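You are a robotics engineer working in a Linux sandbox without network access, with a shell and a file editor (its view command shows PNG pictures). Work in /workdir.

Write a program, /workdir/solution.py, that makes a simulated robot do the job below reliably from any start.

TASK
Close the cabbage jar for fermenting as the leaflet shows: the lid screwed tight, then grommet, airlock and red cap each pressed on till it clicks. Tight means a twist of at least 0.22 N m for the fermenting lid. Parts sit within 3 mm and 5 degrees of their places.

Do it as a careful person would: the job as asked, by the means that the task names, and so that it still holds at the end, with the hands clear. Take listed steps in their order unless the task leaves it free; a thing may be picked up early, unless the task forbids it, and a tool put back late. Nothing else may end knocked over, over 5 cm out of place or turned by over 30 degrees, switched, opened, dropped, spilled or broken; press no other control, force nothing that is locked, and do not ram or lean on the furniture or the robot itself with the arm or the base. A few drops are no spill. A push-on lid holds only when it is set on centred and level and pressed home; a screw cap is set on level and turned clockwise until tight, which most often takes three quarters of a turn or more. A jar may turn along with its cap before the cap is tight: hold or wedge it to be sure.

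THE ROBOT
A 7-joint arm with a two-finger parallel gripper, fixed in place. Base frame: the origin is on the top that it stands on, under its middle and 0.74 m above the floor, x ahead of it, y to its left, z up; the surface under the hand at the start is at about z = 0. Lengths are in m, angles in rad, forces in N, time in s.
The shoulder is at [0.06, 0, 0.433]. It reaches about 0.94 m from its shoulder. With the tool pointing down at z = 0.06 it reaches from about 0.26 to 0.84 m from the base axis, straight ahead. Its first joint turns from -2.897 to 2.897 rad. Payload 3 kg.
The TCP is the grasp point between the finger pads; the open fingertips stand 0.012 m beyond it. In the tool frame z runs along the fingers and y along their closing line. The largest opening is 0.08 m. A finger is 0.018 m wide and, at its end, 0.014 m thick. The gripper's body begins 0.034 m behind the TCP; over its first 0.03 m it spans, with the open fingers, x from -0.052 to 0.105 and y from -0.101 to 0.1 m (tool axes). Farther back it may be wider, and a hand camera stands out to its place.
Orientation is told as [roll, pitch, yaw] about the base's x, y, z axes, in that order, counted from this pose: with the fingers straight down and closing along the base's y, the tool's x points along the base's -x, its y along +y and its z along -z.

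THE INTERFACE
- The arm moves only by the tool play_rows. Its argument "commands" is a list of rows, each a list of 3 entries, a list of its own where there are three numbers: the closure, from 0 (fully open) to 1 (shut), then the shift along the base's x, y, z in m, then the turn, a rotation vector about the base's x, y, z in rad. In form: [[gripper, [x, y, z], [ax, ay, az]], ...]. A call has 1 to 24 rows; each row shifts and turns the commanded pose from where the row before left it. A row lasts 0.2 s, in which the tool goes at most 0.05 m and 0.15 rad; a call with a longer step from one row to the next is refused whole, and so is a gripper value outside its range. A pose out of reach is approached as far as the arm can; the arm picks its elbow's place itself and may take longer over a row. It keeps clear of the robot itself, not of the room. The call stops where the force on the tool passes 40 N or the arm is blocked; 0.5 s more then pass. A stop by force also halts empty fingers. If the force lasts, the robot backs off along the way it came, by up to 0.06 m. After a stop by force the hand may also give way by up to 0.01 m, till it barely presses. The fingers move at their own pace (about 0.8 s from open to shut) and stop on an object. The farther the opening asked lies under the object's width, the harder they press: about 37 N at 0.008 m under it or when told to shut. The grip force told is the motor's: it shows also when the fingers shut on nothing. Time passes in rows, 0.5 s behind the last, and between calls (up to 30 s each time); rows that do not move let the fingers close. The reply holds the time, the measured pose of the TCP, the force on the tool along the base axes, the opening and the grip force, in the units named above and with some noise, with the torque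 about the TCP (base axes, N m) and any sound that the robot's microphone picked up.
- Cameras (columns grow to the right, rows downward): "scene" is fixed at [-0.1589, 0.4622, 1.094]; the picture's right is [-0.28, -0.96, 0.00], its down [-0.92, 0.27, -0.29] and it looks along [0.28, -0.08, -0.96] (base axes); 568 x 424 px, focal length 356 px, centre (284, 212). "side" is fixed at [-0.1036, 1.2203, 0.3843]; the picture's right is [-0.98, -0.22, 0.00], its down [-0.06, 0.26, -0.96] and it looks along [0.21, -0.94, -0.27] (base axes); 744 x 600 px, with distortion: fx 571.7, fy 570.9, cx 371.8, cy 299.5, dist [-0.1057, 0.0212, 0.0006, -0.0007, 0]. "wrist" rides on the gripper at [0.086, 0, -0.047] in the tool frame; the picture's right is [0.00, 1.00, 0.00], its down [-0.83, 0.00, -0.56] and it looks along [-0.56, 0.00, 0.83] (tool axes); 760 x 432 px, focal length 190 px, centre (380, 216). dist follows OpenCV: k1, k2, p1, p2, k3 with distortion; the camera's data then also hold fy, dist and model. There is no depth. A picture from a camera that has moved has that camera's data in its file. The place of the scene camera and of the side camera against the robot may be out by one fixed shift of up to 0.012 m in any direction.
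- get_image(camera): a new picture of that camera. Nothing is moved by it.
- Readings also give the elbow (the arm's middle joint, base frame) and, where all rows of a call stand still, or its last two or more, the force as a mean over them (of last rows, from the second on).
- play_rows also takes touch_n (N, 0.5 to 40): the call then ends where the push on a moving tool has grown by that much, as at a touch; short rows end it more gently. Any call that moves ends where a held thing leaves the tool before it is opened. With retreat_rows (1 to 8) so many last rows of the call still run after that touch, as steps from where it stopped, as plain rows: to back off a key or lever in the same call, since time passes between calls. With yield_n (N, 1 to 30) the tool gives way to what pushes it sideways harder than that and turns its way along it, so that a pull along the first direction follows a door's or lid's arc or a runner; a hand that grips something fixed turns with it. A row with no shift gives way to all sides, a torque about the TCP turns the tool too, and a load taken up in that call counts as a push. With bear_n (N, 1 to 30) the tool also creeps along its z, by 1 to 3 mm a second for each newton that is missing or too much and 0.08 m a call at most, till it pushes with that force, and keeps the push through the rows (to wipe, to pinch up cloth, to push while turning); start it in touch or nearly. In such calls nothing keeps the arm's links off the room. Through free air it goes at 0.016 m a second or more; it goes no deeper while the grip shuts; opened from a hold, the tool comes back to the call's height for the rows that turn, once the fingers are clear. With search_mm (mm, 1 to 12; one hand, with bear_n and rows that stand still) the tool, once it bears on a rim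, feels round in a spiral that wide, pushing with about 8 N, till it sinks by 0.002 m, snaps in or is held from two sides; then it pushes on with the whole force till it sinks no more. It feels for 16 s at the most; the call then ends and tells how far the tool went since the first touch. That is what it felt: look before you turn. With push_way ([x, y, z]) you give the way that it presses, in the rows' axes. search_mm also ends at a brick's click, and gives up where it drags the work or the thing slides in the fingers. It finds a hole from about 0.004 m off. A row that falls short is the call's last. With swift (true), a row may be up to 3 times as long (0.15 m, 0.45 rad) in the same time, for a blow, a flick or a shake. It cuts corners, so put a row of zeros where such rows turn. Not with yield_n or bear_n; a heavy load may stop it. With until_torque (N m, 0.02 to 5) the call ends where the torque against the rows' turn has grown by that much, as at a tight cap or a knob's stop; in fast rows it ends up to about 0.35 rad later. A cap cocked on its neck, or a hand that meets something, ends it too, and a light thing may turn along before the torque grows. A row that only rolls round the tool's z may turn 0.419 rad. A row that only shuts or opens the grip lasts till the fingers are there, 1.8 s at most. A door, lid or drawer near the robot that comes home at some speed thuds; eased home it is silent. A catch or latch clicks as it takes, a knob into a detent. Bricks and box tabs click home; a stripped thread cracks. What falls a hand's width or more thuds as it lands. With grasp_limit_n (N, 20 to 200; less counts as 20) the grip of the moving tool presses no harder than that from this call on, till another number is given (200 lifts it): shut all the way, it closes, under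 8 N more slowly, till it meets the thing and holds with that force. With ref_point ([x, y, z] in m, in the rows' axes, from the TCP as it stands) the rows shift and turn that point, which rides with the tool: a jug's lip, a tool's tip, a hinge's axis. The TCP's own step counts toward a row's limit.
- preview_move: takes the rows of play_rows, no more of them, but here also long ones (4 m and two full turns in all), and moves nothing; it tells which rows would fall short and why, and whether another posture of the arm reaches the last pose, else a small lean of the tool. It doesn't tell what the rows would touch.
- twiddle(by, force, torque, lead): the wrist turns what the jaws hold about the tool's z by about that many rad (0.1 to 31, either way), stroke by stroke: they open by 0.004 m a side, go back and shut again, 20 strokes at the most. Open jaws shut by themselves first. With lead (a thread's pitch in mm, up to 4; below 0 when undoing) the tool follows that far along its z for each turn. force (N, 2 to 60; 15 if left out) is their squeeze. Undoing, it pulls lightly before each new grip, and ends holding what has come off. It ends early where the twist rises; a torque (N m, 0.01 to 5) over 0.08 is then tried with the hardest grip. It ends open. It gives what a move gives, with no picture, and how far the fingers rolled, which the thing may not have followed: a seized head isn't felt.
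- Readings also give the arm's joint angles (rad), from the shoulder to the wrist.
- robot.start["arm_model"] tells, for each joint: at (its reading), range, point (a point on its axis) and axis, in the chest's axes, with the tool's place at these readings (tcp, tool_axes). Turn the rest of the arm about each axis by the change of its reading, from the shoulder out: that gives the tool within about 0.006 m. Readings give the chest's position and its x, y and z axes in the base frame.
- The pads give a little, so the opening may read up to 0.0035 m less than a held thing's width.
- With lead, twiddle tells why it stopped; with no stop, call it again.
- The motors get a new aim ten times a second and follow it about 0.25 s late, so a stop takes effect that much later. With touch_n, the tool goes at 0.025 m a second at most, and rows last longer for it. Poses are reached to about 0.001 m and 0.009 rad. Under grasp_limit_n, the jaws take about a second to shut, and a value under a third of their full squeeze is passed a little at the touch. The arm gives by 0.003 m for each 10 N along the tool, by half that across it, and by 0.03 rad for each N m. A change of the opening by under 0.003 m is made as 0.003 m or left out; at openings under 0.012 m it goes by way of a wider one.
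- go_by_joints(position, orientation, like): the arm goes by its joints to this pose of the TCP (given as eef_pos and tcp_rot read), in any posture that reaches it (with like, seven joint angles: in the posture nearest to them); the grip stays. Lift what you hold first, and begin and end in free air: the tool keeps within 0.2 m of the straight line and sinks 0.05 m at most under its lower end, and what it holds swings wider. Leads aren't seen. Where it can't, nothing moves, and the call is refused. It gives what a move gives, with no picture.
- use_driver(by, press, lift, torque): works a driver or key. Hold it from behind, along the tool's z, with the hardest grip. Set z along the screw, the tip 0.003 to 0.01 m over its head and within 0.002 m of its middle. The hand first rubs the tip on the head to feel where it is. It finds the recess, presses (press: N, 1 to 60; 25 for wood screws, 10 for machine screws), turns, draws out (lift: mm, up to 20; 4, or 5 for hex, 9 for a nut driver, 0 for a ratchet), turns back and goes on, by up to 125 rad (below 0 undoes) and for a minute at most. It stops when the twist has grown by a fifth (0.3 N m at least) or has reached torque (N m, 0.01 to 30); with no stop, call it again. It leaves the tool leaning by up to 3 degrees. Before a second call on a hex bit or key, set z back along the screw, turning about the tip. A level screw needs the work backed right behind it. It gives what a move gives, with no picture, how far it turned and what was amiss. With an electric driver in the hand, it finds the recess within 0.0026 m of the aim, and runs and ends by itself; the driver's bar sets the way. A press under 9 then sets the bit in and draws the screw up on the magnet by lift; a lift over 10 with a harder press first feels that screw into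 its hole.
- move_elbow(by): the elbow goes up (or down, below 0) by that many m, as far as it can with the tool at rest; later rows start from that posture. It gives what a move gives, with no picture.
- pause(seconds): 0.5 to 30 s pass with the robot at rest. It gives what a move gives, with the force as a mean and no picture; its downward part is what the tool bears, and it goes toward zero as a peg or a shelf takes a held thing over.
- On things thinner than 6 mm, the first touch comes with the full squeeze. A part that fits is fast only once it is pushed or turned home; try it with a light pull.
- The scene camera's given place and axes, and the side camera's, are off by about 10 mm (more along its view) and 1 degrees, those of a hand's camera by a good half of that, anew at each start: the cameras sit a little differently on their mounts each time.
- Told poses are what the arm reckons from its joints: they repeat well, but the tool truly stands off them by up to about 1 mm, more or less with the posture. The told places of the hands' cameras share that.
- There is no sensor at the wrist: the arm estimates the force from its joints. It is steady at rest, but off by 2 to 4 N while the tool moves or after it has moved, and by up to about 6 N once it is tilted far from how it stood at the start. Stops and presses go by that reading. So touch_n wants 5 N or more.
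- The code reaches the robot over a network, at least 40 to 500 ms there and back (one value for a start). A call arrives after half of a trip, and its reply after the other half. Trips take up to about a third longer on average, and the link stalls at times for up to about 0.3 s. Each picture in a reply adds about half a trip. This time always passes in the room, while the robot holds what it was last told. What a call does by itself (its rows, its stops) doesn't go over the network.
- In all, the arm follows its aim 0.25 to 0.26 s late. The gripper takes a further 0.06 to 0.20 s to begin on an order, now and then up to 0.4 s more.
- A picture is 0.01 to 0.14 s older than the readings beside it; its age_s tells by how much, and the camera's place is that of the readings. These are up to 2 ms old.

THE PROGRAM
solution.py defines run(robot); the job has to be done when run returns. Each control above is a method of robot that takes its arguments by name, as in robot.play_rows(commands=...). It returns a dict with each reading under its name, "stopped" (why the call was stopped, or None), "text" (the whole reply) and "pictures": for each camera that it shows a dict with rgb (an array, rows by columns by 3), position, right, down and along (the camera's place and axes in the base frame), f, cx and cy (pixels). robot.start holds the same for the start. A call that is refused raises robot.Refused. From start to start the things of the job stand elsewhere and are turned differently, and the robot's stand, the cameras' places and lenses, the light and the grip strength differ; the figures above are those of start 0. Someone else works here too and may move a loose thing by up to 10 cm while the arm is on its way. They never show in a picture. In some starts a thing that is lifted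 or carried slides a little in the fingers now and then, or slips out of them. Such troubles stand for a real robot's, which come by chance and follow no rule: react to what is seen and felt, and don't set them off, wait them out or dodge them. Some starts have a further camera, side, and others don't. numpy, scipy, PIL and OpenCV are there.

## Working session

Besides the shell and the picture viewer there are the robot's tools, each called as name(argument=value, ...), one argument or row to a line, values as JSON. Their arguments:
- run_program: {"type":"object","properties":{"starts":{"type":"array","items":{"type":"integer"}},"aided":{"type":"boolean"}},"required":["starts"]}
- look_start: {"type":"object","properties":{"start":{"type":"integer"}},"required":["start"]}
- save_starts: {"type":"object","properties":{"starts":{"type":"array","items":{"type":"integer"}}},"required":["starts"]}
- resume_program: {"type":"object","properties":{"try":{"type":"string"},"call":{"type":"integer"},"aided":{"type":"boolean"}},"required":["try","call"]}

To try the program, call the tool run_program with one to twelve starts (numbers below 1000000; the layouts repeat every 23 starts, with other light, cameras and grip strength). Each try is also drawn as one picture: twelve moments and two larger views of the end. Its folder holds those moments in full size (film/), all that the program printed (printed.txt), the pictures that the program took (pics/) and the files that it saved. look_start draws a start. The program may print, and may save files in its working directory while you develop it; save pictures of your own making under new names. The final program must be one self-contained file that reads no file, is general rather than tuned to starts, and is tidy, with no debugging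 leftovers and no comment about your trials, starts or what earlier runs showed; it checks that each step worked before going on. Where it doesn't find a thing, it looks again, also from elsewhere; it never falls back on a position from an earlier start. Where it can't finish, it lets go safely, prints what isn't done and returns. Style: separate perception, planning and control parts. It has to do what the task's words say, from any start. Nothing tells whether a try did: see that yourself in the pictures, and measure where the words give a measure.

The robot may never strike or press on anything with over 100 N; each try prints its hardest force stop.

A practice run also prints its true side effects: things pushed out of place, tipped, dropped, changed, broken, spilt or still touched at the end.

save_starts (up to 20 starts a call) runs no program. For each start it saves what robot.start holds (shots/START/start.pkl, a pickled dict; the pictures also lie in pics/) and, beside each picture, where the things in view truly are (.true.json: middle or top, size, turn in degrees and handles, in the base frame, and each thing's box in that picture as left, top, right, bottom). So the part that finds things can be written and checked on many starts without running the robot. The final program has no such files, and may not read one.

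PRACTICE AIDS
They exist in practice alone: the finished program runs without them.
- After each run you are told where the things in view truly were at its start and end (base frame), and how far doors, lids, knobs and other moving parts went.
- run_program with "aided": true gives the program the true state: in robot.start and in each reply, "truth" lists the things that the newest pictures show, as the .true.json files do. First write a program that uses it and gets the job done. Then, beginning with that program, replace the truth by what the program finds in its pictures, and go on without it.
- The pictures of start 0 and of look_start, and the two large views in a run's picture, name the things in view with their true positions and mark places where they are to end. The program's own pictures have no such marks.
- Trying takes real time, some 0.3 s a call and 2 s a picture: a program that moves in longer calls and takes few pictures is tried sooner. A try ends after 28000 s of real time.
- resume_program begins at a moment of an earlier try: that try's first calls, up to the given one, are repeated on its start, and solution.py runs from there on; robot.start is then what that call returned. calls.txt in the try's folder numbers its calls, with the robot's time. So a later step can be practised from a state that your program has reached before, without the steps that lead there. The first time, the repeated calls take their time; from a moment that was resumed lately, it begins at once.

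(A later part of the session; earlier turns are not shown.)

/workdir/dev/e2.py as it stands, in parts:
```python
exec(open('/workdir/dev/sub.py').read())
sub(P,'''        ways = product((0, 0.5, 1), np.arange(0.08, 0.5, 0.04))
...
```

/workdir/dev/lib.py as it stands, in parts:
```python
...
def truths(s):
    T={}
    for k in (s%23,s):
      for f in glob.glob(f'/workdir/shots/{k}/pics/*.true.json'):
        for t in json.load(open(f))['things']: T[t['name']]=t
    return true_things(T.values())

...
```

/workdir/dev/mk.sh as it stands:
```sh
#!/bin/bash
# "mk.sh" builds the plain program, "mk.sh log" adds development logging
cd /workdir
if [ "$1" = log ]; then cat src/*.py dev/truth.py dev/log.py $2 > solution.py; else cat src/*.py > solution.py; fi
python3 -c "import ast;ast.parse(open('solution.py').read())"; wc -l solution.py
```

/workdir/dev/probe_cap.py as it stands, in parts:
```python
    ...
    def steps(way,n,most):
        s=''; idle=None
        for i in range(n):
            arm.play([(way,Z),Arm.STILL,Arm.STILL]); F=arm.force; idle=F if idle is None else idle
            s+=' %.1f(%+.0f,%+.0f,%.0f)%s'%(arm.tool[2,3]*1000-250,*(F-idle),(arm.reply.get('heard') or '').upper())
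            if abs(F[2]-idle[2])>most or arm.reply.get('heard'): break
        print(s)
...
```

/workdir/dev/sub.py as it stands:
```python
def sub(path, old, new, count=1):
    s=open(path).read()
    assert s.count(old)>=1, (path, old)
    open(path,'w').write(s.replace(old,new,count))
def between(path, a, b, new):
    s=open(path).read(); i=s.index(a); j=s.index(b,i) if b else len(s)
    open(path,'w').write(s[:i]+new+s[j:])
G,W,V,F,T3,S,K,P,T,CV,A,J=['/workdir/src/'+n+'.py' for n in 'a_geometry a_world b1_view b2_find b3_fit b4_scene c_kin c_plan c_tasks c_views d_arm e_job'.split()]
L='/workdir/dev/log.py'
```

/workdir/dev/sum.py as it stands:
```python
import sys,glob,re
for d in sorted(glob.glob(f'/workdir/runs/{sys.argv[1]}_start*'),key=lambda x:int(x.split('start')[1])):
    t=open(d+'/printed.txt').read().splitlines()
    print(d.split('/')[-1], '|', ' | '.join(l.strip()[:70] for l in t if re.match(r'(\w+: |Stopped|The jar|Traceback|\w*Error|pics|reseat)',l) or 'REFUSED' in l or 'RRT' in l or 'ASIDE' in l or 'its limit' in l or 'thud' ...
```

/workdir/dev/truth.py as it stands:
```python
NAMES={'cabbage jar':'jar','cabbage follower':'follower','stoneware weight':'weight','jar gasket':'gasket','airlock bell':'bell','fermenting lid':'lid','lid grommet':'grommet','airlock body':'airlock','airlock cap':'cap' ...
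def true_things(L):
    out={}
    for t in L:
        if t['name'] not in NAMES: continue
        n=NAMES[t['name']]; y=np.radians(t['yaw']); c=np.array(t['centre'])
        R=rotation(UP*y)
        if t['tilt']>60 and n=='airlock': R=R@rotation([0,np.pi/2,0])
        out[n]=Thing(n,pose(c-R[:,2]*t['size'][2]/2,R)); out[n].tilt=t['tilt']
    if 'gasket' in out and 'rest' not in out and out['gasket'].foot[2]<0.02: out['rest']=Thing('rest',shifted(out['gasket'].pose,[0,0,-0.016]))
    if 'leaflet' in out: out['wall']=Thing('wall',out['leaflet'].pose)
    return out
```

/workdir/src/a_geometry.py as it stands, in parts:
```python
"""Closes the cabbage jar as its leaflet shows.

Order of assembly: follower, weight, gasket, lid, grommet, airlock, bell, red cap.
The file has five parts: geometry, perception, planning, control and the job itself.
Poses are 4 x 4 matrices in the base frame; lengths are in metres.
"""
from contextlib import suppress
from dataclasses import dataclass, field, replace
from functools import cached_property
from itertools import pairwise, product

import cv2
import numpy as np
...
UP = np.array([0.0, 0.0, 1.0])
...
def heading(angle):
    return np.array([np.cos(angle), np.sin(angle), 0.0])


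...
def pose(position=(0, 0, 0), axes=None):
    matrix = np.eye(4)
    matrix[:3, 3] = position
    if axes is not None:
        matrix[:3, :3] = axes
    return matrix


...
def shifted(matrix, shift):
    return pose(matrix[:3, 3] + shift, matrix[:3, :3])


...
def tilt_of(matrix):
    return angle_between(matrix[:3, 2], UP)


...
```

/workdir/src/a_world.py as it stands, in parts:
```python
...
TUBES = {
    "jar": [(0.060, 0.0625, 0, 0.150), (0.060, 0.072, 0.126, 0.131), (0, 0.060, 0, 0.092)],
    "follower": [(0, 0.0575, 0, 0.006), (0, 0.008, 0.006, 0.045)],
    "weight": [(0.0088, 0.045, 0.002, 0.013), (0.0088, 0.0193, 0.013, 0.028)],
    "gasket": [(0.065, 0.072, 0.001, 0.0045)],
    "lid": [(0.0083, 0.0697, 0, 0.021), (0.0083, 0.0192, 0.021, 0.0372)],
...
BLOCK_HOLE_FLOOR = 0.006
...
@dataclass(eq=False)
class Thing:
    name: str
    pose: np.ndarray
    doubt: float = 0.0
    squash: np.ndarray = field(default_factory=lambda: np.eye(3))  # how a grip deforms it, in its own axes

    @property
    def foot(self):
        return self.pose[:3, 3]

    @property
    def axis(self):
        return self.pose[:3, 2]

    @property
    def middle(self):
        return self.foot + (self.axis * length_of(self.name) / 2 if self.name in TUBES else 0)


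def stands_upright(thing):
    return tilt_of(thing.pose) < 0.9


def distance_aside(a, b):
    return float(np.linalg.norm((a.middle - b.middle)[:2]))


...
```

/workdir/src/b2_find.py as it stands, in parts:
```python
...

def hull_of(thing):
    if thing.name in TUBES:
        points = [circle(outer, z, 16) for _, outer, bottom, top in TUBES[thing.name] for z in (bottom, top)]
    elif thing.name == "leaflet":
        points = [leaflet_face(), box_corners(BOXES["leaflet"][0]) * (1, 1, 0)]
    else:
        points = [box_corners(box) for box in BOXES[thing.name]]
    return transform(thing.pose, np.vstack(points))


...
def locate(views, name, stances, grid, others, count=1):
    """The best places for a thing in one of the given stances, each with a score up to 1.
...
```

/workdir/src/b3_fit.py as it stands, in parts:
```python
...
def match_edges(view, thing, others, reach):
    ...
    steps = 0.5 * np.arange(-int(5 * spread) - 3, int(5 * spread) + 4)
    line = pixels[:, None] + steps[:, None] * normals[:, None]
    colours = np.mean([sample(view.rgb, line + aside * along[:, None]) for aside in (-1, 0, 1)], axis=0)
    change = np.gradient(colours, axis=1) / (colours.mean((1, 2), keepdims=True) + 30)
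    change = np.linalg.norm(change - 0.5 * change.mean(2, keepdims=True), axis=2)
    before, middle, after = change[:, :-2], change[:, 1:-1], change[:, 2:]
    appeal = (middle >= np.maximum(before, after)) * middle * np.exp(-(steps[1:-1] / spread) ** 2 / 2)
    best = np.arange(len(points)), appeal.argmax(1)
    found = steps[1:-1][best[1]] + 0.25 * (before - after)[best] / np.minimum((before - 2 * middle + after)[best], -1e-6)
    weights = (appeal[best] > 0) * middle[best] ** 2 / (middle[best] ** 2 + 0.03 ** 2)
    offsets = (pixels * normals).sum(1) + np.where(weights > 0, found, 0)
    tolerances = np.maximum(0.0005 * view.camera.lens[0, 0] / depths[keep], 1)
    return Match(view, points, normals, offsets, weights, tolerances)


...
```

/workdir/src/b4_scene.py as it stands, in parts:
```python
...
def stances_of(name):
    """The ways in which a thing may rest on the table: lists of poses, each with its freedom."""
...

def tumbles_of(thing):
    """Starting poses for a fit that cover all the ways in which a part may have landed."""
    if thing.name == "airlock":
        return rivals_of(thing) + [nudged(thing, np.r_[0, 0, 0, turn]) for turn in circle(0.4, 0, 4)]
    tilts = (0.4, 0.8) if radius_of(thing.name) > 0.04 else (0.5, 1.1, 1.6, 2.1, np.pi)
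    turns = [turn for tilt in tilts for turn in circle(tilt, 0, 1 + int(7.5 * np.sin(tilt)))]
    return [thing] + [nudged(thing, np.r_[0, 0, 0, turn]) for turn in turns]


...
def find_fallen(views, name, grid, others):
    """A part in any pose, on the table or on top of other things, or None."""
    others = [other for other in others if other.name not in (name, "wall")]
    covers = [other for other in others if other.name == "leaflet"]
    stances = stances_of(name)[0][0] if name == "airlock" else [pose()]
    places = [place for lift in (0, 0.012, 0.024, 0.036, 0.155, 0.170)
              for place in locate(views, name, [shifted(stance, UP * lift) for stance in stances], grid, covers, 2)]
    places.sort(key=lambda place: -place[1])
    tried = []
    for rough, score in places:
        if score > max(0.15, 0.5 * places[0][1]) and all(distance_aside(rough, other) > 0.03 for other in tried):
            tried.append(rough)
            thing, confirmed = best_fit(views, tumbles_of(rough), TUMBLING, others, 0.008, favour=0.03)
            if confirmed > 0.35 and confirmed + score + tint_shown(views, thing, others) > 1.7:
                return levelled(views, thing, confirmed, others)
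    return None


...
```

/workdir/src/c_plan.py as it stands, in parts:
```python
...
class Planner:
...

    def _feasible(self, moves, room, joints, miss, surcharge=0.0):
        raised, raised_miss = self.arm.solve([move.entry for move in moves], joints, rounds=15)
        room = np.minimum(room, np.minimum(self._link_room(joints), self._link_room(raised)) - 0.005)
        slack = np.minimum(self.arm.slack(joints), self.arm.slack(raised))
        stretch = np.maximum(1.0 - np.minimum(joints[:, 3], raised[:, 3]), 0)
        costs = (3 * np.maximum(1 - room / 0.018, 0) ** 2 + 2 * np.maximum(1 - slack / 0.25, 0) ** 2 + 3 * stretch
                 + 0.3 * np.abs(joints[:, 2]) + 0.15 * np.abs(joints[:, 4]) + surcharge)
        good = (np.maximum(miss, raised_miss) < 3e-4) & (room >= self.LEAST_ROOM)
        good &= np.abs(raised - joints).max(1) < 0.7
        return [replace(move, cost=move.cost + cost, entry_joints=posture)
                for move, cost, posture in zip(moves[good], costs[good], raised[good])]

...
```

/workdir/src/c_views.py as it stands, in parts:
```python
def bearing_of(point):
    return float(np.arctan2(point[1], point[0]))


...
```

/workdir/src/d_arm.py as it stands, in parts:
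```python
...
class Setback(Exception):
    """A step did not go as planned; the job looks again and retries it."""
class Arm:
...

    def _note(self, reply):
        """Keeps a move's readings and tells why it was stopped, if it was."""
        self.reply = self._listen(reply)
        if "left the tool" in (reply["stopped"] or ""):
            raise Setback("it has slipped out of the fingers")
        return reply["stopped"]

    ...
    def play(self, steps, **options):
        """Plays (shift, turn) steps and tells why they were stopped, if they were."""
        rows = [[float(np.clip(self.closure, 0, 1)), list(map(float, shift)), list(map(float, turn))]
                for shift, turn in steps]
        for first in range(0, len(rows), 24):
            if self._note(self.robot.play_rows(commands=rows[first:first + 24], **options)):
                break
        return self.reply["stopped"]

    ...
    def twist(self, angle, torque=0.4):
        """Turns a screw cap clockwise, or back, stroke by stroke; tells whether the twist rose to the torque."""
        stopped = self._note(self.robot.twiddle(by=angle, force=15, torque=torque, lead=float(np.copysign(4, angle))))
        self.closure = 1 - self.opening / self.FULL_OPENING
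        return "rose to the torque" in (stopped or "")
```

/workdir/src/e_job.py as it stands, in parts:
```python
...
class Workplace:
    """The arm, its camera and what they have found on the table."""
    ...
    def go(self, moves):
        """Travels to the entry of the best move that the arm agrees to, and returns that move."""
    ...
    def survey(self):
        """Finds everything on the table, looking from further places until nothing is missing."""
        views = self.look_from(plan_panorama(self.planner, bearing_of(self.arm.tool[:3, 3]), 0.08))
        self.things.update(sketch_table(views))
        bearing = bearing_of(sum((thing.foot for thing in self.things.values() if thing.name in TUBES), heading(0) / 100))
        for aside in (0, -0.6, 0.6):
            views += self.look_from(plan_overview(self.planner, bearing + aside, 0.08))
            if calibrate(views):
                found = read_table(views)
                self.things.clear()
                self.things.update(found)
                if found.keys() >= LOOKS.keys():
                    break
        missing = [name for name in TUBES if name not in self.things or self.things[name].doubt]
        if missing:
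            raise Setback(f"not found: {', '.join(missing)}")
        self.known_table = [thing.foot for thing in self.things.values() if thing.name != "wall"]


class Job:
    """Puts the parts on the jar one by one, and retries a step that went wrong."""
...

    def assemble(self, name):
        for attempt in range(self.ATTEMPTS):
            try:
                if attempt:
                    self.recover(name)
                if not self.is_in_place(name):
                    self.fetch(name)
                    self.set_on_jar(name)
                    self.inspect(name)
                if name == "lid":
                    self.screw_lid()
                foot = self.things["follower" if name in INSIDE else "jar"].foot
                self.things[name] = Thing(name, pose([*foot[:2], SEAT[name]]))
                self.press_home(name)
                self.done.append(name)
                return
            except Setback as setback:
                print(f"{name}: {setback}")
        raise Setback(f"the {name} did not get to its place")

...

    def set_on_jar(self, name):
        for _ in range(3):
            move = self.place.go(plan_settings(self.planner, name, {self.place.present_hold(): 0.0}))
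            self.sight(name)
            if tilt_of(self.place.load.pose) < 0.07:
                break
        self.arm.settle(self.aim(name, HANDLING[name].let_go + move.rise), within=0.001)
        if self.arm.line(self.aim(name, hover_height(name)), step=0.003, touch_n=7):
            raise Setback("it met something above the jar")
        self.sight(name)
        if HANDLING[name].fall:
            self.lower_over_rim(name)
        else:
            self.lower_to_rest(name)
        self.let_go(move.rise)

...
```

```bash
cd /workdir && cat > /tmp/e.py <<'E'
exec(open('/workdir/dev/sub.py').read())
sub(G,'''"""Closes the cabbage jar as its leaflet shows.

Order of assembly: follower, weight, gasket, lid, grommet, airlock, bell, red cap.
The file has five parts: geometry, perception, planning, control and the job itself.
Poses are 4 x 4 matrices in the base frame; lengths are in metres.
"""''','''"""Closes the cabbage jar as its leaflet shows.

Order of assembly: follower, weight, gasket, lid, grommet, airlock, bell, red cap.

Geometry     poses, and the shapes of the things.
Perception   finds things in the hand camera's pictures: roughly by their tint, then exactly by their edges.
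Planning     chooses holds, postures and paths that keep clear of everything.
Control      moves the arm, grips, presses and twists.
The job      takes each part to the jar, checks it by sight, touch and sound, and retries what went wrong.

Poses are 4 x 4 matrices in the base frame; lengths are in metres.
"""''')
sub(W,'''class Thing:
''','''class Thing:
    """A thing and where it is; its shape counts as wider by the doubt about that."""
''')
sub(T3,'''    found = steps[1:-1][best[1]] + 0.25 * (before - after)[best] / np.minimum((before - 2 * middle + after)[best], -1e-6)
''','''    bend = np.minimum((before - 2 * middle + after)[best], -1e-6)
    found = steps[1:-1][best[1]] + 0.25 * (before - after)[best] / bend
''')
sub(F,'''def hull_of(thing):
''','''def hull_of(thing):
    """Points that span a thing."""
''')
sub(S,'''def tumbles_of(thing):''','''def landings_of(name):
    """Lists of poses about which a part may have come to rest: on the table, or on top of other things."""
    stances = stances_of(name)[0][0] if name == "airlock" else [pose()]
    landings = [[shifted(stance, UP * lift) for stance in stances] for lift in (0, 0.012, 0.024, 0.036, 0.155, 0.170)]
    return landings + [[pose(UP * BLOCK_HOLE_FLOOR)]] * (name == "airlock")


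def tumbles_of(thing):''')
between(S,'''    stances = stances_of(name)[0][0] if name == "airlock" else [pose()]
    places = [place''','''    places.sort(''','''    places = [place for stances in landings_of(name) for place in locate(views, name, stances, grid, covers, 2)]
''')
sub(S,'''        if score > max(0.15, 0.5 * places[0][1]) and all(distance_aside(rough, other) > 0.03 for other in tried):
''','''        alike = [other for other in tried if stands_upright(other) == stands_upright(rough)]
        if score > max(0.15, 0.5 * places[0][1]) and all(distance_aside(rough, other) > 0.03 for other in alike):
''')
sub(P,'''    def _feasible(self, moves, room, joints, miss, surcharge=0.0):
''','''    def _feasible(self, moves, room, joints, miss, surcharge=0.0):
        """The moves that these postures serve, each charged for being cramped, stretched or near a joint's limit."""
''')
sub(A,'''    def _note(self, reply):
        """Keeps a move's readings and tells why it was stopped, if it was."""
''','''    def _order(self, control, **arguments):
        """Calls one of the robot's moving controls and tells why it was stopped, if it was."""
        try:
            return self._note(control(**arguments))
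        except self.robot.Refused as refusal:
            raise Setback(f"the robot refused a move ({refusal})") from refusal

    def _note(self, reply):
        """Keeps a move's readings and tells why it was stopped, if it was."""
''')
sub(A,'''self._note(self.robot.play_rows(commands=rows[first:first + 24], **options))''','''self._order(self.robot.play_rows, commands=rows[first:first + 24], **options)''')
sub(A,'''self._note(self.robot.twiddle(by=angle, force=15, torque=torque, lead=float(np.copysign(4, angle))))''','''self._order(self.robot.twiddle, by=angle, force=15, torque=torque, lead=float(np.copysign(4, angle)))''')
sub(J,'''        bearing = bearing_of(sum((thing.foot for thing in self.things.values() if thing.name in TUBES), heading(0) / 100))
''','''        feet = [thing.foot for thing in self.things.values() if thing.name in TUBES]
        bearing = bearing_of(np.mean(feet, axis=0)) if feet else 0.0
''')
between(J,'''        missing = [name for name in TUBES''','''        self.known_table = [thing.foot''','''        if "jar" not in self.things or self.things["jar"].doubt:
            raise Setback("the jar is not found")
''')
sub(J,'''    def assemble(self, name):
''','''    def assemble(self, name):
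        """Brings one part to its place and makes it fast."""
''')
sub(J,'''    def set_on_jar(self, name):
''','''    def set_on_jar(self, name):
        """Carries the held part over its place, aims it by sight, lowers it and lets go."""
''')
open('/workdir/dev/probe_miss.py','w').write('''
_su2=Workplace.survey
def _survey2(self):
    _su2(self); self.things.pop('grommet')
Workplace.survey=_survey2
_cr=Job.confirm_rest; _once=set()
def _confirm(job,name):
    if name in ('airlock','gasket') and name not in _once:
        _once.add(name); raise Setback('FORCED')
    return _cr(job,name)
Job.confirm_rest=_confirm
''')
E
python3 /tmp/e.py; dev/mk.sh; python3 /tmp/lint.py | head -5; python3 - <<'E'
exec(open('/workdir/dev/lib.py').read())
print([(s,round(np.degrees(tilt_of(truths(s)['airlock'].pose)))) for s in range(23) if 'airlock' in truths(s) and tilt_of(truths(s)['airlock'].pose)<1])
E
dev/mk.sh log dev/probe_miss.py
```

```text
1981 solution.py
once: []
unused in evidence ['total', 'weight']
no docstring: ['thing_distance', 'run', '__init__', '__init__', '__init__']
blank runs [] tight defs [')\nclass Thing', '=\n\nclass Camera', 's\nclass Match', '=\n\nclass Kinematics', ')\nclass Move', ')\nclass Handling', ')\nclass Hold', '=\n\nclass Setback', '=\n\nclass Workplace']
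[(9, 0)]
2112 solution.py
```

run_program(
  starts=[78,101,70],
  aided=true,
)

```text
start 78: the program ran to its end; ended at 1232 s after 778 calls; force stops 0; side effects: none; picture: runs/062_start78/film.png
truly, at the start (base frame, m): cabbage jar middle [0.448, -0.143, 0.075], turned -178.0 degrees; cabbage follower middle [0.659, -0.248, 0.023], turned -5.0 degrees; stoneware weight middle [0.742, -0.03, 0.014], turned 111.0 degrees; jar gasket middle [0.662, -0.468, 0.018], turned 167.0 degrees; airlock bell middle [0.269, -0.041, 0.018], turned 128.0 degrees; fermenting lid middle [0.221, -0.392, 0.019], turned 2.0 degrees; lid grommet middle [0.342, -0.132, 0.009], turned 178.0 degrees; airlock body middle [0.267, -0.187, 0.045], turned -42.0 degrees; airlock cap middle [0.023, -0.348, 0.006], turned 163.0 degrees; sauerkraut leaflet middle [0.258, -0.592, 0.133], turned -176.0 degrees; airlock block middle [0.275, -0.218, 0.012], turned -171.0 degrees
truly, at the end (base frame, m): cabbage jar middle [0.448, -0.143, 0.075], turned -180.0 degrees; cabbage follower middle [0.447, -0.143, 0.115], turned -160.0 degrees; stoneware weight middle [0.447, -0.143, 0.111], turned -12.0 degrees; jar gasket middle [0.448, -0.144, 0.132], turned 70.0 degrees; airlock bell middle [0.447, -0.143, 0.208], turned 119.0 degrees; fermenting lid middle [0.448, -0.143, 0.153], turned -166.0 degrees; lid grommet middle [0.448, -0.143, 0.171], turned -132.0 degrees; airlock body middle [0.448, -0.143, 0.201], turned 25.0 degrees; airlock cap middle [0.448, -0.143, 0.239], turned -7.0 degrees; airlock block middle [0.275, -0.219, 0.012], turned -171.0 degrees
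 pic 119 stack airlock conf [0.68] moved [ 0.  -0.1  0. ] err [-1.7  0.2  1. ] tilt 0/0
let_go t 1193.6 [ 0.4474 -0.1435  0.2504]
inspect cap t 1196.5 [ 0.4469 -0.1431  0.278 ]
  pic 121 fit cap 1 conf 0.83 moved [ 0.2  0.8 -1.6] err [-1.5  1.  -1.6] tilt 0/0 w 0.0796
press_home cap t 1210.1 [ 0.446  -0.1427  0.3052]
   HEARD snap t 1223.1 [0.4464, -0.1433, 0.257] [-2.2, -2.1, 0.4]
   stop t 1223.1 [0.4464, -0.1433, 0.257] [-2.2, -2.1, 0.4] stopped in row 8: the force on the tool changed by as much as was aske
The jar is closed.
withdraw t 1225.1 [ 0.4458 -0.1433  0.287 ]
pics 121 calls 656
                                                                                                                                                                                                                                                                                                                                                                                                                                                                                                                                                                                                                                                                                                                                                                                                                                                                                                                                                                                                                                                                                                                                                                                                                                                                                                                                                                                                                                                                                                                                                                                                                                                                                                                                                                                                                                                                          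                                                                                                  .

start 101: the program ran to its end; ended at 1032 s after 595 calls; force stops 0; side effects: none; picture: runs/062_start101/film.png
truly, at the start (base frame, m): cabbage jar middle [0.448, -0.143, 0.075], turned -178.0 degrees; cabbage follower middle [0.659, -0.248, 0.023], turned -5.0 degrees; stoneware weight middle [0.742, -0.03, 0.014], turned 111.0 degrees; jar gasket middle [0.662, -0.468, 0.018], turned 167.0 degrees; airlock bell middle [0.269, -0.041, 0.018], turned 128.0 degrees; fermenting lid middle [0.221, -0.392, 0.019], turned 2.0 degrees; lid grommet middle [0.342, -0.132, 0.009], turned 178.0 degrees; airlock body middle [0.267, -0.187, 0.045], turned -42.0 degrees; airlock cap middle [0.023, -0.348, 0.006], turned 163.0 degrees; airlock block middle [0.275, -0.218, 0.012], turned -171.0 degrees
truly, at the end (base frame, m): cabbage jar middle [0.448, -0.143, 0.075], turned -179.0 degrees; cabbage follower middle [0.447, -0.141, 0.115], turned -76.0 degrees; stoneware weight middle [0.447, -0.142, 0.111], turned -110.0 degrees; jar gasket middle [0.447, -0.141, 0.132], turned 66.0 degrees; airlock bell middle [0.448, -0.143, 0.208], turned 118.0 degrees; fermenting lid middle [0.448, -0.143, 0.153], turned -118.0 degrees; lid grommet middle [0.448, -0.143, 0.171], turned 160.0 degrees; airlock body middle [0.448, -0.143, 0.201], turned -45.0 degrees; airlock cap middle [0.448, -0.143, 0.239], turned 102.0 degrees; airlock block middle [0.275, -0.218, 0.012], turned -171.0 degrees
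408
  pic 86 stack airlock conf [0.71] moved [ 0.  -0.1  0. ] err [-0.5 -0.6  1. ] tilt 0/0
let_go t 984.1 [ 0.4478 -0.1422  0.2496]
inspect cap t 987.2 [ 0.4474 -0.1419  0.277 ]
  pic 88 fit cap 1 conf 0.82 moved [ 0.1  0.2 -1.4] err [-0.4 -0.4 -1.4] tilt 1/0 w 0.0798
press_home cap t 1003.4 [ 0.447  -0.1435  0.3052]
   HEARD snap t 1020.0 [0.4474, -0.144, 0.2567] [-0.8, -1.3, 2.1]
   stop t 1020.0 [0.4474, -0.144, 0.2567] [-0.8, -1.3, 2.1] stopped in row 8: the force on the tool changed by as much as was aske
The jar is closed.
withdraw t 1021.9 [ 0.4473 -0.1437  0.2863]
pics 88 calls 507
                                                                                                                                                                                                                                                                                                                                                                                                                                                                                                                                                                                                                                                                                                                                                                                                                                                                                                                                                                                                                                                                                                                                                                                                                                                                                                                                                                                                                                                                                                                                                                                                                                                                                                                                                                                                                                                                          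                                                                                                  .

start 70: the program ran to its end; ended at 3049 s after 1925 calls; force stops 0; side effects: none; picture: runs/062_start70/film.png
truly, at the start (base frame, m): cabbage jar middle [0.384, 0.254, 0.075], turned 30.0 degrees; cabbage follower middle [0.68, 0.282, 0.023], turned -153.0 degrees; stoneware weight middle [0.711, 0.521, 0.014], turned -83.0 degrees; jar gasket middle [0.768, 0.095, 0.018], turned -128.0 degrees; airlock bell middle [0.329, -0.219, 0.018], turned -61.0 degrees; fermenting lid middle [0.497, -0.05, 0.019], turned -173.0 degrees; lid grommet middle [0.3, -0.158, 0.009], turned 38.0 degrees; airlock body middle [0.575, 0.158, 0.018], turned -15.0 degrees; airlock cap middle [0.427, -0.173, 0.006], turned -139.0 degrees; sauerkraut leaflet middle [0.516, -0.338, 0.133], turned -137.0 degrees; airlock block middle [0.318, 0.021, 0.012], turned -135.0 degrees
truly, at the end (base frame, m): cabbage jar middle [0.384, 0.254, 0.075], turned 27.0 degrees; cabbage follower middle [0.384, 0.254, 0.115], turned -33.0 degrees; stoneware weight middle [0.383, 0.254, 0.111], turned -116.0 degrees; jar gasket middle [0.383, 0.253, 0.132], turned -148.0 degrees; airlock bell middle [0.381, 0.255, 0.208], turned -133.0 degrees; fermenting lid middle [0.384, 0.254, 0.153], turned -86.0 degrees; lid grommet middle [0.384, 0.255, 0.171], turned 106.0 degrees; airlock body middle [0.384, 0.255, 0.201], turned 38.0 degrees; airlock cap middle [0.384, 0.255, 0.237], turned -1.0 degrees; airlock block middle [0.318, 0.021, 0.012], turned -135.0 degrees
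 t 3005.6 [0.384, 0.2542, 0.2564] [-0.1, -1.7, 1.4] stopped in row 7: the force on the tool changed by as much as was aske
   press 0.0(-1,-1,1) 0.0(-1,-1,3) 0.0(-1,-1,3) 0.1(-2,-0,5) 0.2(-1,+0,7) 0.2(-2,-0,9) 0.4(-2,-1,12) 0.4(-2,-1,12) 0.5(-2,-1,15) 0.6(-2,-0,17) 0.5(-2,-2,16) 0.6(-2,-1,19) 0.9(-2,-2,21) 0.9(-2,-1,21) 2.0(-1,+0,21) 2.0(-1,-2,23) 2.0(-2,-1,25) 2.1(-3,-2,28) 2.1(-3,+0,29) 2.1(-2,+0,29) 2.1(-2,-1,31) 1.9(-0,+0,15) 0.6(-0,-0,0) catches 2
cap: it did not click
Stopped: the cap did not get to its place. Not done: cap.
withdraw t 3039.9 [0.3832 0.2538 0.2866]
pics 118 calls 1807
                                                                                                                                                                                                                                                                                                                                                                                                                                                                                                                                                                                                                                                                                                                                                                                                                                                                                                                                                                                                                                                                                                                                                                                                                                                                                                                                                                                                                                                                                                                                                                                                                                                                                                                                                                                                                                                                          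                                                                                                  .
```

```bash
cd /workdir; python3 dev/sum.py 062 | cut -c1-900; grep -n "" runs/062_start70/printed.txt | sed -n '/take cap/,$p' | cut -c1-330 | head -48; grep -n "HEARD" runs/062_start70/printed.txt | cut -c1-120 | head -30
```

```text
062_start70 | follower: it is not in the hand | gasket: FORCED | grommet: it is not in sight | airlock: FORCED | HEARD pop t 1145.7 [0.3853, 0.2539, 0.2492] [-1.6, -0.6, 0.5] | reseat t 1189.8 [0.3832 0.253  0.2872] | reseat t 1245.1 [0.3826 0.2525 0.2862] | reseat t 1305.9 [0.3827 0.2524 0.2868] | cap: it did not click | reseat t 1427.0 [0.3837 0.2535 0.2851] | reseat t 1487.5 [0.3837 0.2536 0.2866] | reseat t 1545.4 [0.383  0.2525 0.2864] | cap: it did not click | reseat t 1663.0 [0.3844 0.2535 0.285 ] | reseat t 1720.8 [0.3846 0.2532 0.2863] | reseat t 1778.4 [0.3834 0.2527 0.2867] | cap: it did not click | reseat t 1898.9 [0.384  0.2538 0.285 ] | reseat t 1958.3 [0.384  0.2537 0.2859] | reseat t 2019.0 [0.3843 0.254  0.2865] | cap: it did not click | reseat t 2137.0 [0.3847 0.2544 0.2855] | reseat t 2199.3 [0.3846 0.2551 0.2862] | reseat t 2258.2 [0.3843 0.2544 0.2864] | cap: it did 
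062_start78 | follower: it is not where it was | gasket: FORCED | lid: it has slipped out of the fingers | grommet: it is not in sight | REFUSED [-0.78 -0.37  0.56  2.92 -1.16  0.42 -0.6 ] [-1.25 -0.62  1.22 | RRT [[0.34, -0.13, 0.09]] | RRT [[0.47, 0.14, 0.09], [0.47, -0.5, 0.27], [0.36, -0.36, 0.09]] | airlock: FORCED | airlock: it has slipped out of the fingers | RRT [[0.24, -0.31, 0.21], [0.26, -0.13, 0.09]] | RRT [[0.25, -0.39, 0.22], [0.36, -0.37, 0.09]] | The jar is closed. | pics 121 calls 656
062_start101 | gasket: FORCED | grommet: it is not in sight | RRT [[0.52, -0.12, 0.31], [0.37, 0.24, 0.07], [0.34, -0.13, 0.09]] | RRT [[0.34, -0.05, 0.09], [0.69, -0.07, 0.62], [0.36, -0.36, 0.09]] | airlock: FORCED | The jar is closed. | pics 88 calls 507
154:take cap t 1097.6 [0.3835 0.2534 0.2853]
155:  pic 99 fit cap 1 conf 0.83 moved [0.3 0.9 0. ] err [0.2 1.  0. ] tilt 0/0 w 0.0620
156:  pic 100 fit cap 1 conf 0.76 moved [0.5 0.5 0. ] err [-0.3  1.5  0.1] tilt 0/0 w 0.0412
157:set_on_jar cap t 1124.2 [ 0.4276 -0.1724  0.0851]
158:  pic 101 fit cap 1 conf 0.85 moved [-0.  -0.9  0.7] err [-0.7 -1.4  0.7] tilt 0/0 w 0.0412
159:  pic 101 stack airlock conf [0.59] moved [-0.  -1.1  0. ] err [ 0.6 -1.6  1. ] tilt 0/0
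160:  pic 102 fit cap 1 conf 0.81 moved [ 0.2  0.1 -0.5] err [-0.2 -1.3 -0. ] tilt 0/0 w 0.0412
161:  pic 102 stack airlock conf [0.69] moved [-0.2  0.   0. ] err [ 0.3 -1.6  1. ] tilt 0/0
162:let_go t 1144.5 [0.3842 0.2538 0.2501]
163:   HEARD pop t 1145.7 [0.3853, 0.2539, 0.2492] [-1.6, -0.6, 0.5]
164:inspect cap t 1147.7 [0.385  0.2536 0.277 ]
165:  pic 104 fit cap 1 conf 0.70 moved [0.3 0.1 0.2] err [-0.4 -0.5 -0.8] tilt 1/0 w 0.0800
166:press_home cap t 1158.2 [0.3835 0.2522 0.3045]
167:   stop t 1173.6 [0.3845, 0.2534, 0.2575] [-0.8, -0.7, 3.0] stopped in row 8: the force on the tool changed by as much as was aske
168:   HEARD snap t 1184.8 [0.3841, 0.2528, 0.256] [-0.1, 0.6, 10.4]
169:   press -0.1(-0,+1,2) 0.2(+0,+1,4) 0.3(-0,+1,6) 0.3(-0,+1,6) 0.4(-0,+1,8) 0.6(-0,+1,11) 0.6(-0,+1,11) 1.5(+0,+1,10) 1.3(+1,+2,5) 0.2(-0,+1,-1) catches 2
170:reseat t 1189.8 [0.3832 0.253  0.2872]
171:let_go t 1202.1 [0.3835 0.2525 0.2489]
172:   stop t 1213.5 [0.383, 0.2527, 0.2564] [-0.2, -1.4, 2.0] stopped in row 9: the force on the tool changed by as much as was aske
173:   press 0.0(-1,-1,2) 0.1(-1,+0,2) 0.2(-1,+0,5) 0.2(+0,+1,6) 0.3(-1,+1,7) 0.3(-0,-0,9) 0.4(-1,+0,12) 0.4(-1,+0,12) 0.5(+1,-1,15) 0.5(+0,-0,17) 0.7(-0,-1,19) 0.6(-0,-0,20) 1.0(+0,-1,21) 1.7(-3,-2,23) 1.8(-3,-2,25) 1.8(-1,-2,24) 1.8(-1,-2,26) 1.9(-2,-0,29) 1.9(-3,-1,32) 1.7(+0,+1,14) 0.4(+0,+0,-0) catches 2
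174:reseat t 1245.1 [0.3826 0.2525 0.2862]
175:let_go t 1256.8 [0.3834 0.2524 0.2495]
176:   stop t 1271.5 [0.3834, 0.2531, 0.2564] [0.1, -0.3, 2.3] stopped in row 9: the force on the tool changed by as much as was aske
177:   press 0.0(-0,-0,1) 0.2(-0,+0,3) 0.3(-0,-0,5) 0.3(-0,-0,5) 0.4(+0,-0,7) 0.3(+0,+1,10) 0.4(+0,+1,12) 0.4(+0,+1,13) 0.5(-0,+2,15) 0.5(+0,+0,16) 0.6(-1,+1,18) 0.6(-1,+1,18) 0.9(-1,+0,21) 1.8(-2,-1,21) 1.8(-3,-0,22) 1.8(-3,+0,24) 1.8(-3,-1,26) 1.9(-2,+1,27) 1.9(-2,-1,29) 1.9(-2,-1,29) 1.9(-3,+0,31) 1.7(+0,+1,16) 0.4(+0,+0,-0) 
178:reseat t 1305.9 [0.3827 0.2524 0.2868]
179:let_go t 1317.5 [0.3834 0.2529 0.2491]
180:   stop t 1332.1 [0.3845, 0.253, 0.2563] [1.0, 0.8, 1.3] stopped in row 11: the force on the tool changed by as much as was ask
181:   press 0.0(+1,-1,1) 0.2(+1,-1,3) 0.3(+1,-1,5) 0.3(+1,-1,8) 0.3(+1,-0,8) 0.4(+1,+0,10) 0.3(-1,-1,12) 0.3(-0,-1,12) 0.4(-0,-0,14) 0.5(-1,-0,16) 0.5(-1,-1,19) 0.5(-1,-1,19) 0.6(-0,+0,22) 1.4(+1,+1,21) 1.5(+1,-0,24) 1.5(+1,+0,24) 1.5(-1,+1,26) 1.6(+0,-1,28) 1.6(+0,-1,31) 1.6(-0,-1,33) 1.4(+2,+0,17) 0.5(-0,+1,0) catches 2
182:cap: it did not click
183:recover cap t 1365.1 [0.3831 0.252  0.286 ]
184:find_jar_again cap t 1369.1 [0.3835 0.2522 0.3358]
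185:  pic 106 stack airlock conf [0.56] moved [0.2 1.  0. ] err [ 0.6 -0.6  1. ] tilt 0/0
186:  pic 106 fit cap 1 conf 0.63 moved [-0.4  0.1 -1.9] err [ 0.2 -0.5  0.1] tilt 2/0 w 0.0800
187:press_home cap t 1379.2 [0.383  0.2525 0.3048]
188:   stop t 1395.4 [0.3838, 0.254, 0.255] [1.0, 1.4, 1.8] stopped in row 10: the force on the tool changed by as much as was ask
189:   press 0.0(+2,+1,1) 0.0(+1,+0,4) 0.1(+1,+1,6) 0.1(+1,+1,7) 0.2(+0,+1,9) 0.2(-0,+1,11) 0.2(+0,+1,11) 0.2(+0,+0,13) 0.3(+0,+0,15) 0.3(-1,+0,17) 0.4(-1,+0,20) 0.3(+0,+1,19) 0.4(+1,-1,21) 0.4(-1,+0,24) 0.4(-0,+1,26) 0.4(-0,+1,26) 0.4(+0,-1,28) 0.5(-0,-0,30) 0.5(+1,+1,32) 0.3(+1,+1,16) 0.0(-1,+0,2) catches 2
190:reseat t 1427.0 [0.3837 0.2535 0.2851]
191:   stop t 1439.0 [0.3837, 0.2539, 0.2505] [0.1, 0.0, 0.9] stopped in row 5: the force on the tool changed by as much as was aske
192:let_go t 1439.0 [0.3837 0.2539 0.2505]
193:   stop t 1453.1 [0.3836, 0.253, 0.2564] [-0.1, -0.2, 1.2] stopped in row 8: the force on the tool changed by as much as was aske
194:   press 0.0(-0,-0,1) 0.1(+0,-0,3) 0.1(+0,-0,3) 0.2(+0,-0,5) 0.3(+0,-0,7) 0.3(-0,-1,10) 0.5(-1,-1,12) 0.5(-1,-0,12) 0.6(-1,-1,14) 0.7(-1,-1,17) 0.7(-1,-1,17) 0.7(-1,+0,19) 1.0(-1,-0,22) 1.7(-0,+0,22) 1.7(-0,+0,22) 1.7(-2,+1,25) 1.7(-1,-1,26) 1.8(-3,+1,29) 1.8(-2,-1,31) 1.8(-2,-1,31) 1.8(-3,-0,33) 1.6(+1,+0,15) 0.6(+1,-1,1) c
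195:reseat t 1487.5 [0.3837 0.2536 0.2866]
196:let_go t 1499.5 [0.3832 0.2539 0.2494]
197:   stop t 1513.7 [0.384, 0.2532, 0.2564] [0.3, -1.3, 0.1] stopped in row 8: the force on the tool changed by as much as was aske
198:   press 0.0(-0,-1,0) 0.1(-1,-1,2) 0.1(-1,-1,2) 0.2(-0,-1,5) 0.3(-1,-1,8) 0.3(-0,-1,11) 0.4(+0,-1,13) 0.4(+0,-1,13) 0.5(+0,-1,15) 0.5(+0,-2,17) 1.0(-1,-1,19) 0.6(-1,-0,19) 0.8(-1,-1,20) 1.8(-2,-2,22) 1.8(-1,-2,22) 1.8(-2,-2,25) 1.8(-2,-0,27) 1.9(-2,-2,29) 1.9(-2,-3,31) 1.7(+1,+0,14) 0.4(+1,+0,-0) catches 2
199:reseat t 1545.4 [0.383  0.2525 0.2864]
200:let_go t 1557.2 [0.3844 0.2533 0.2497]
201:   stop t 1568.1 [0.3842, 0.2538, 0.2564] [-0.2, 0.0, 2.6] stopped in row 8: the force on the tool changed by as much as was aske
114:   HEARD snap t 856.7 [0.383, 0.2526, 0.1916] [-2.0, -0.2, 21.4]
139:   HEARD snap t 1019.5 [0.3844, 0.2544, 0.2519] [-1.5, -1.3, 15.6]
163:   HEARD pop t 1145.7 [0.3853, 0.2539, 0.2492] [-1.6, -0.6, 0.5]
168:   HEARD snap t 1184.8 [0.3841, 0.2528, 0.256] [-0.1, 0.6, 10.4]
```

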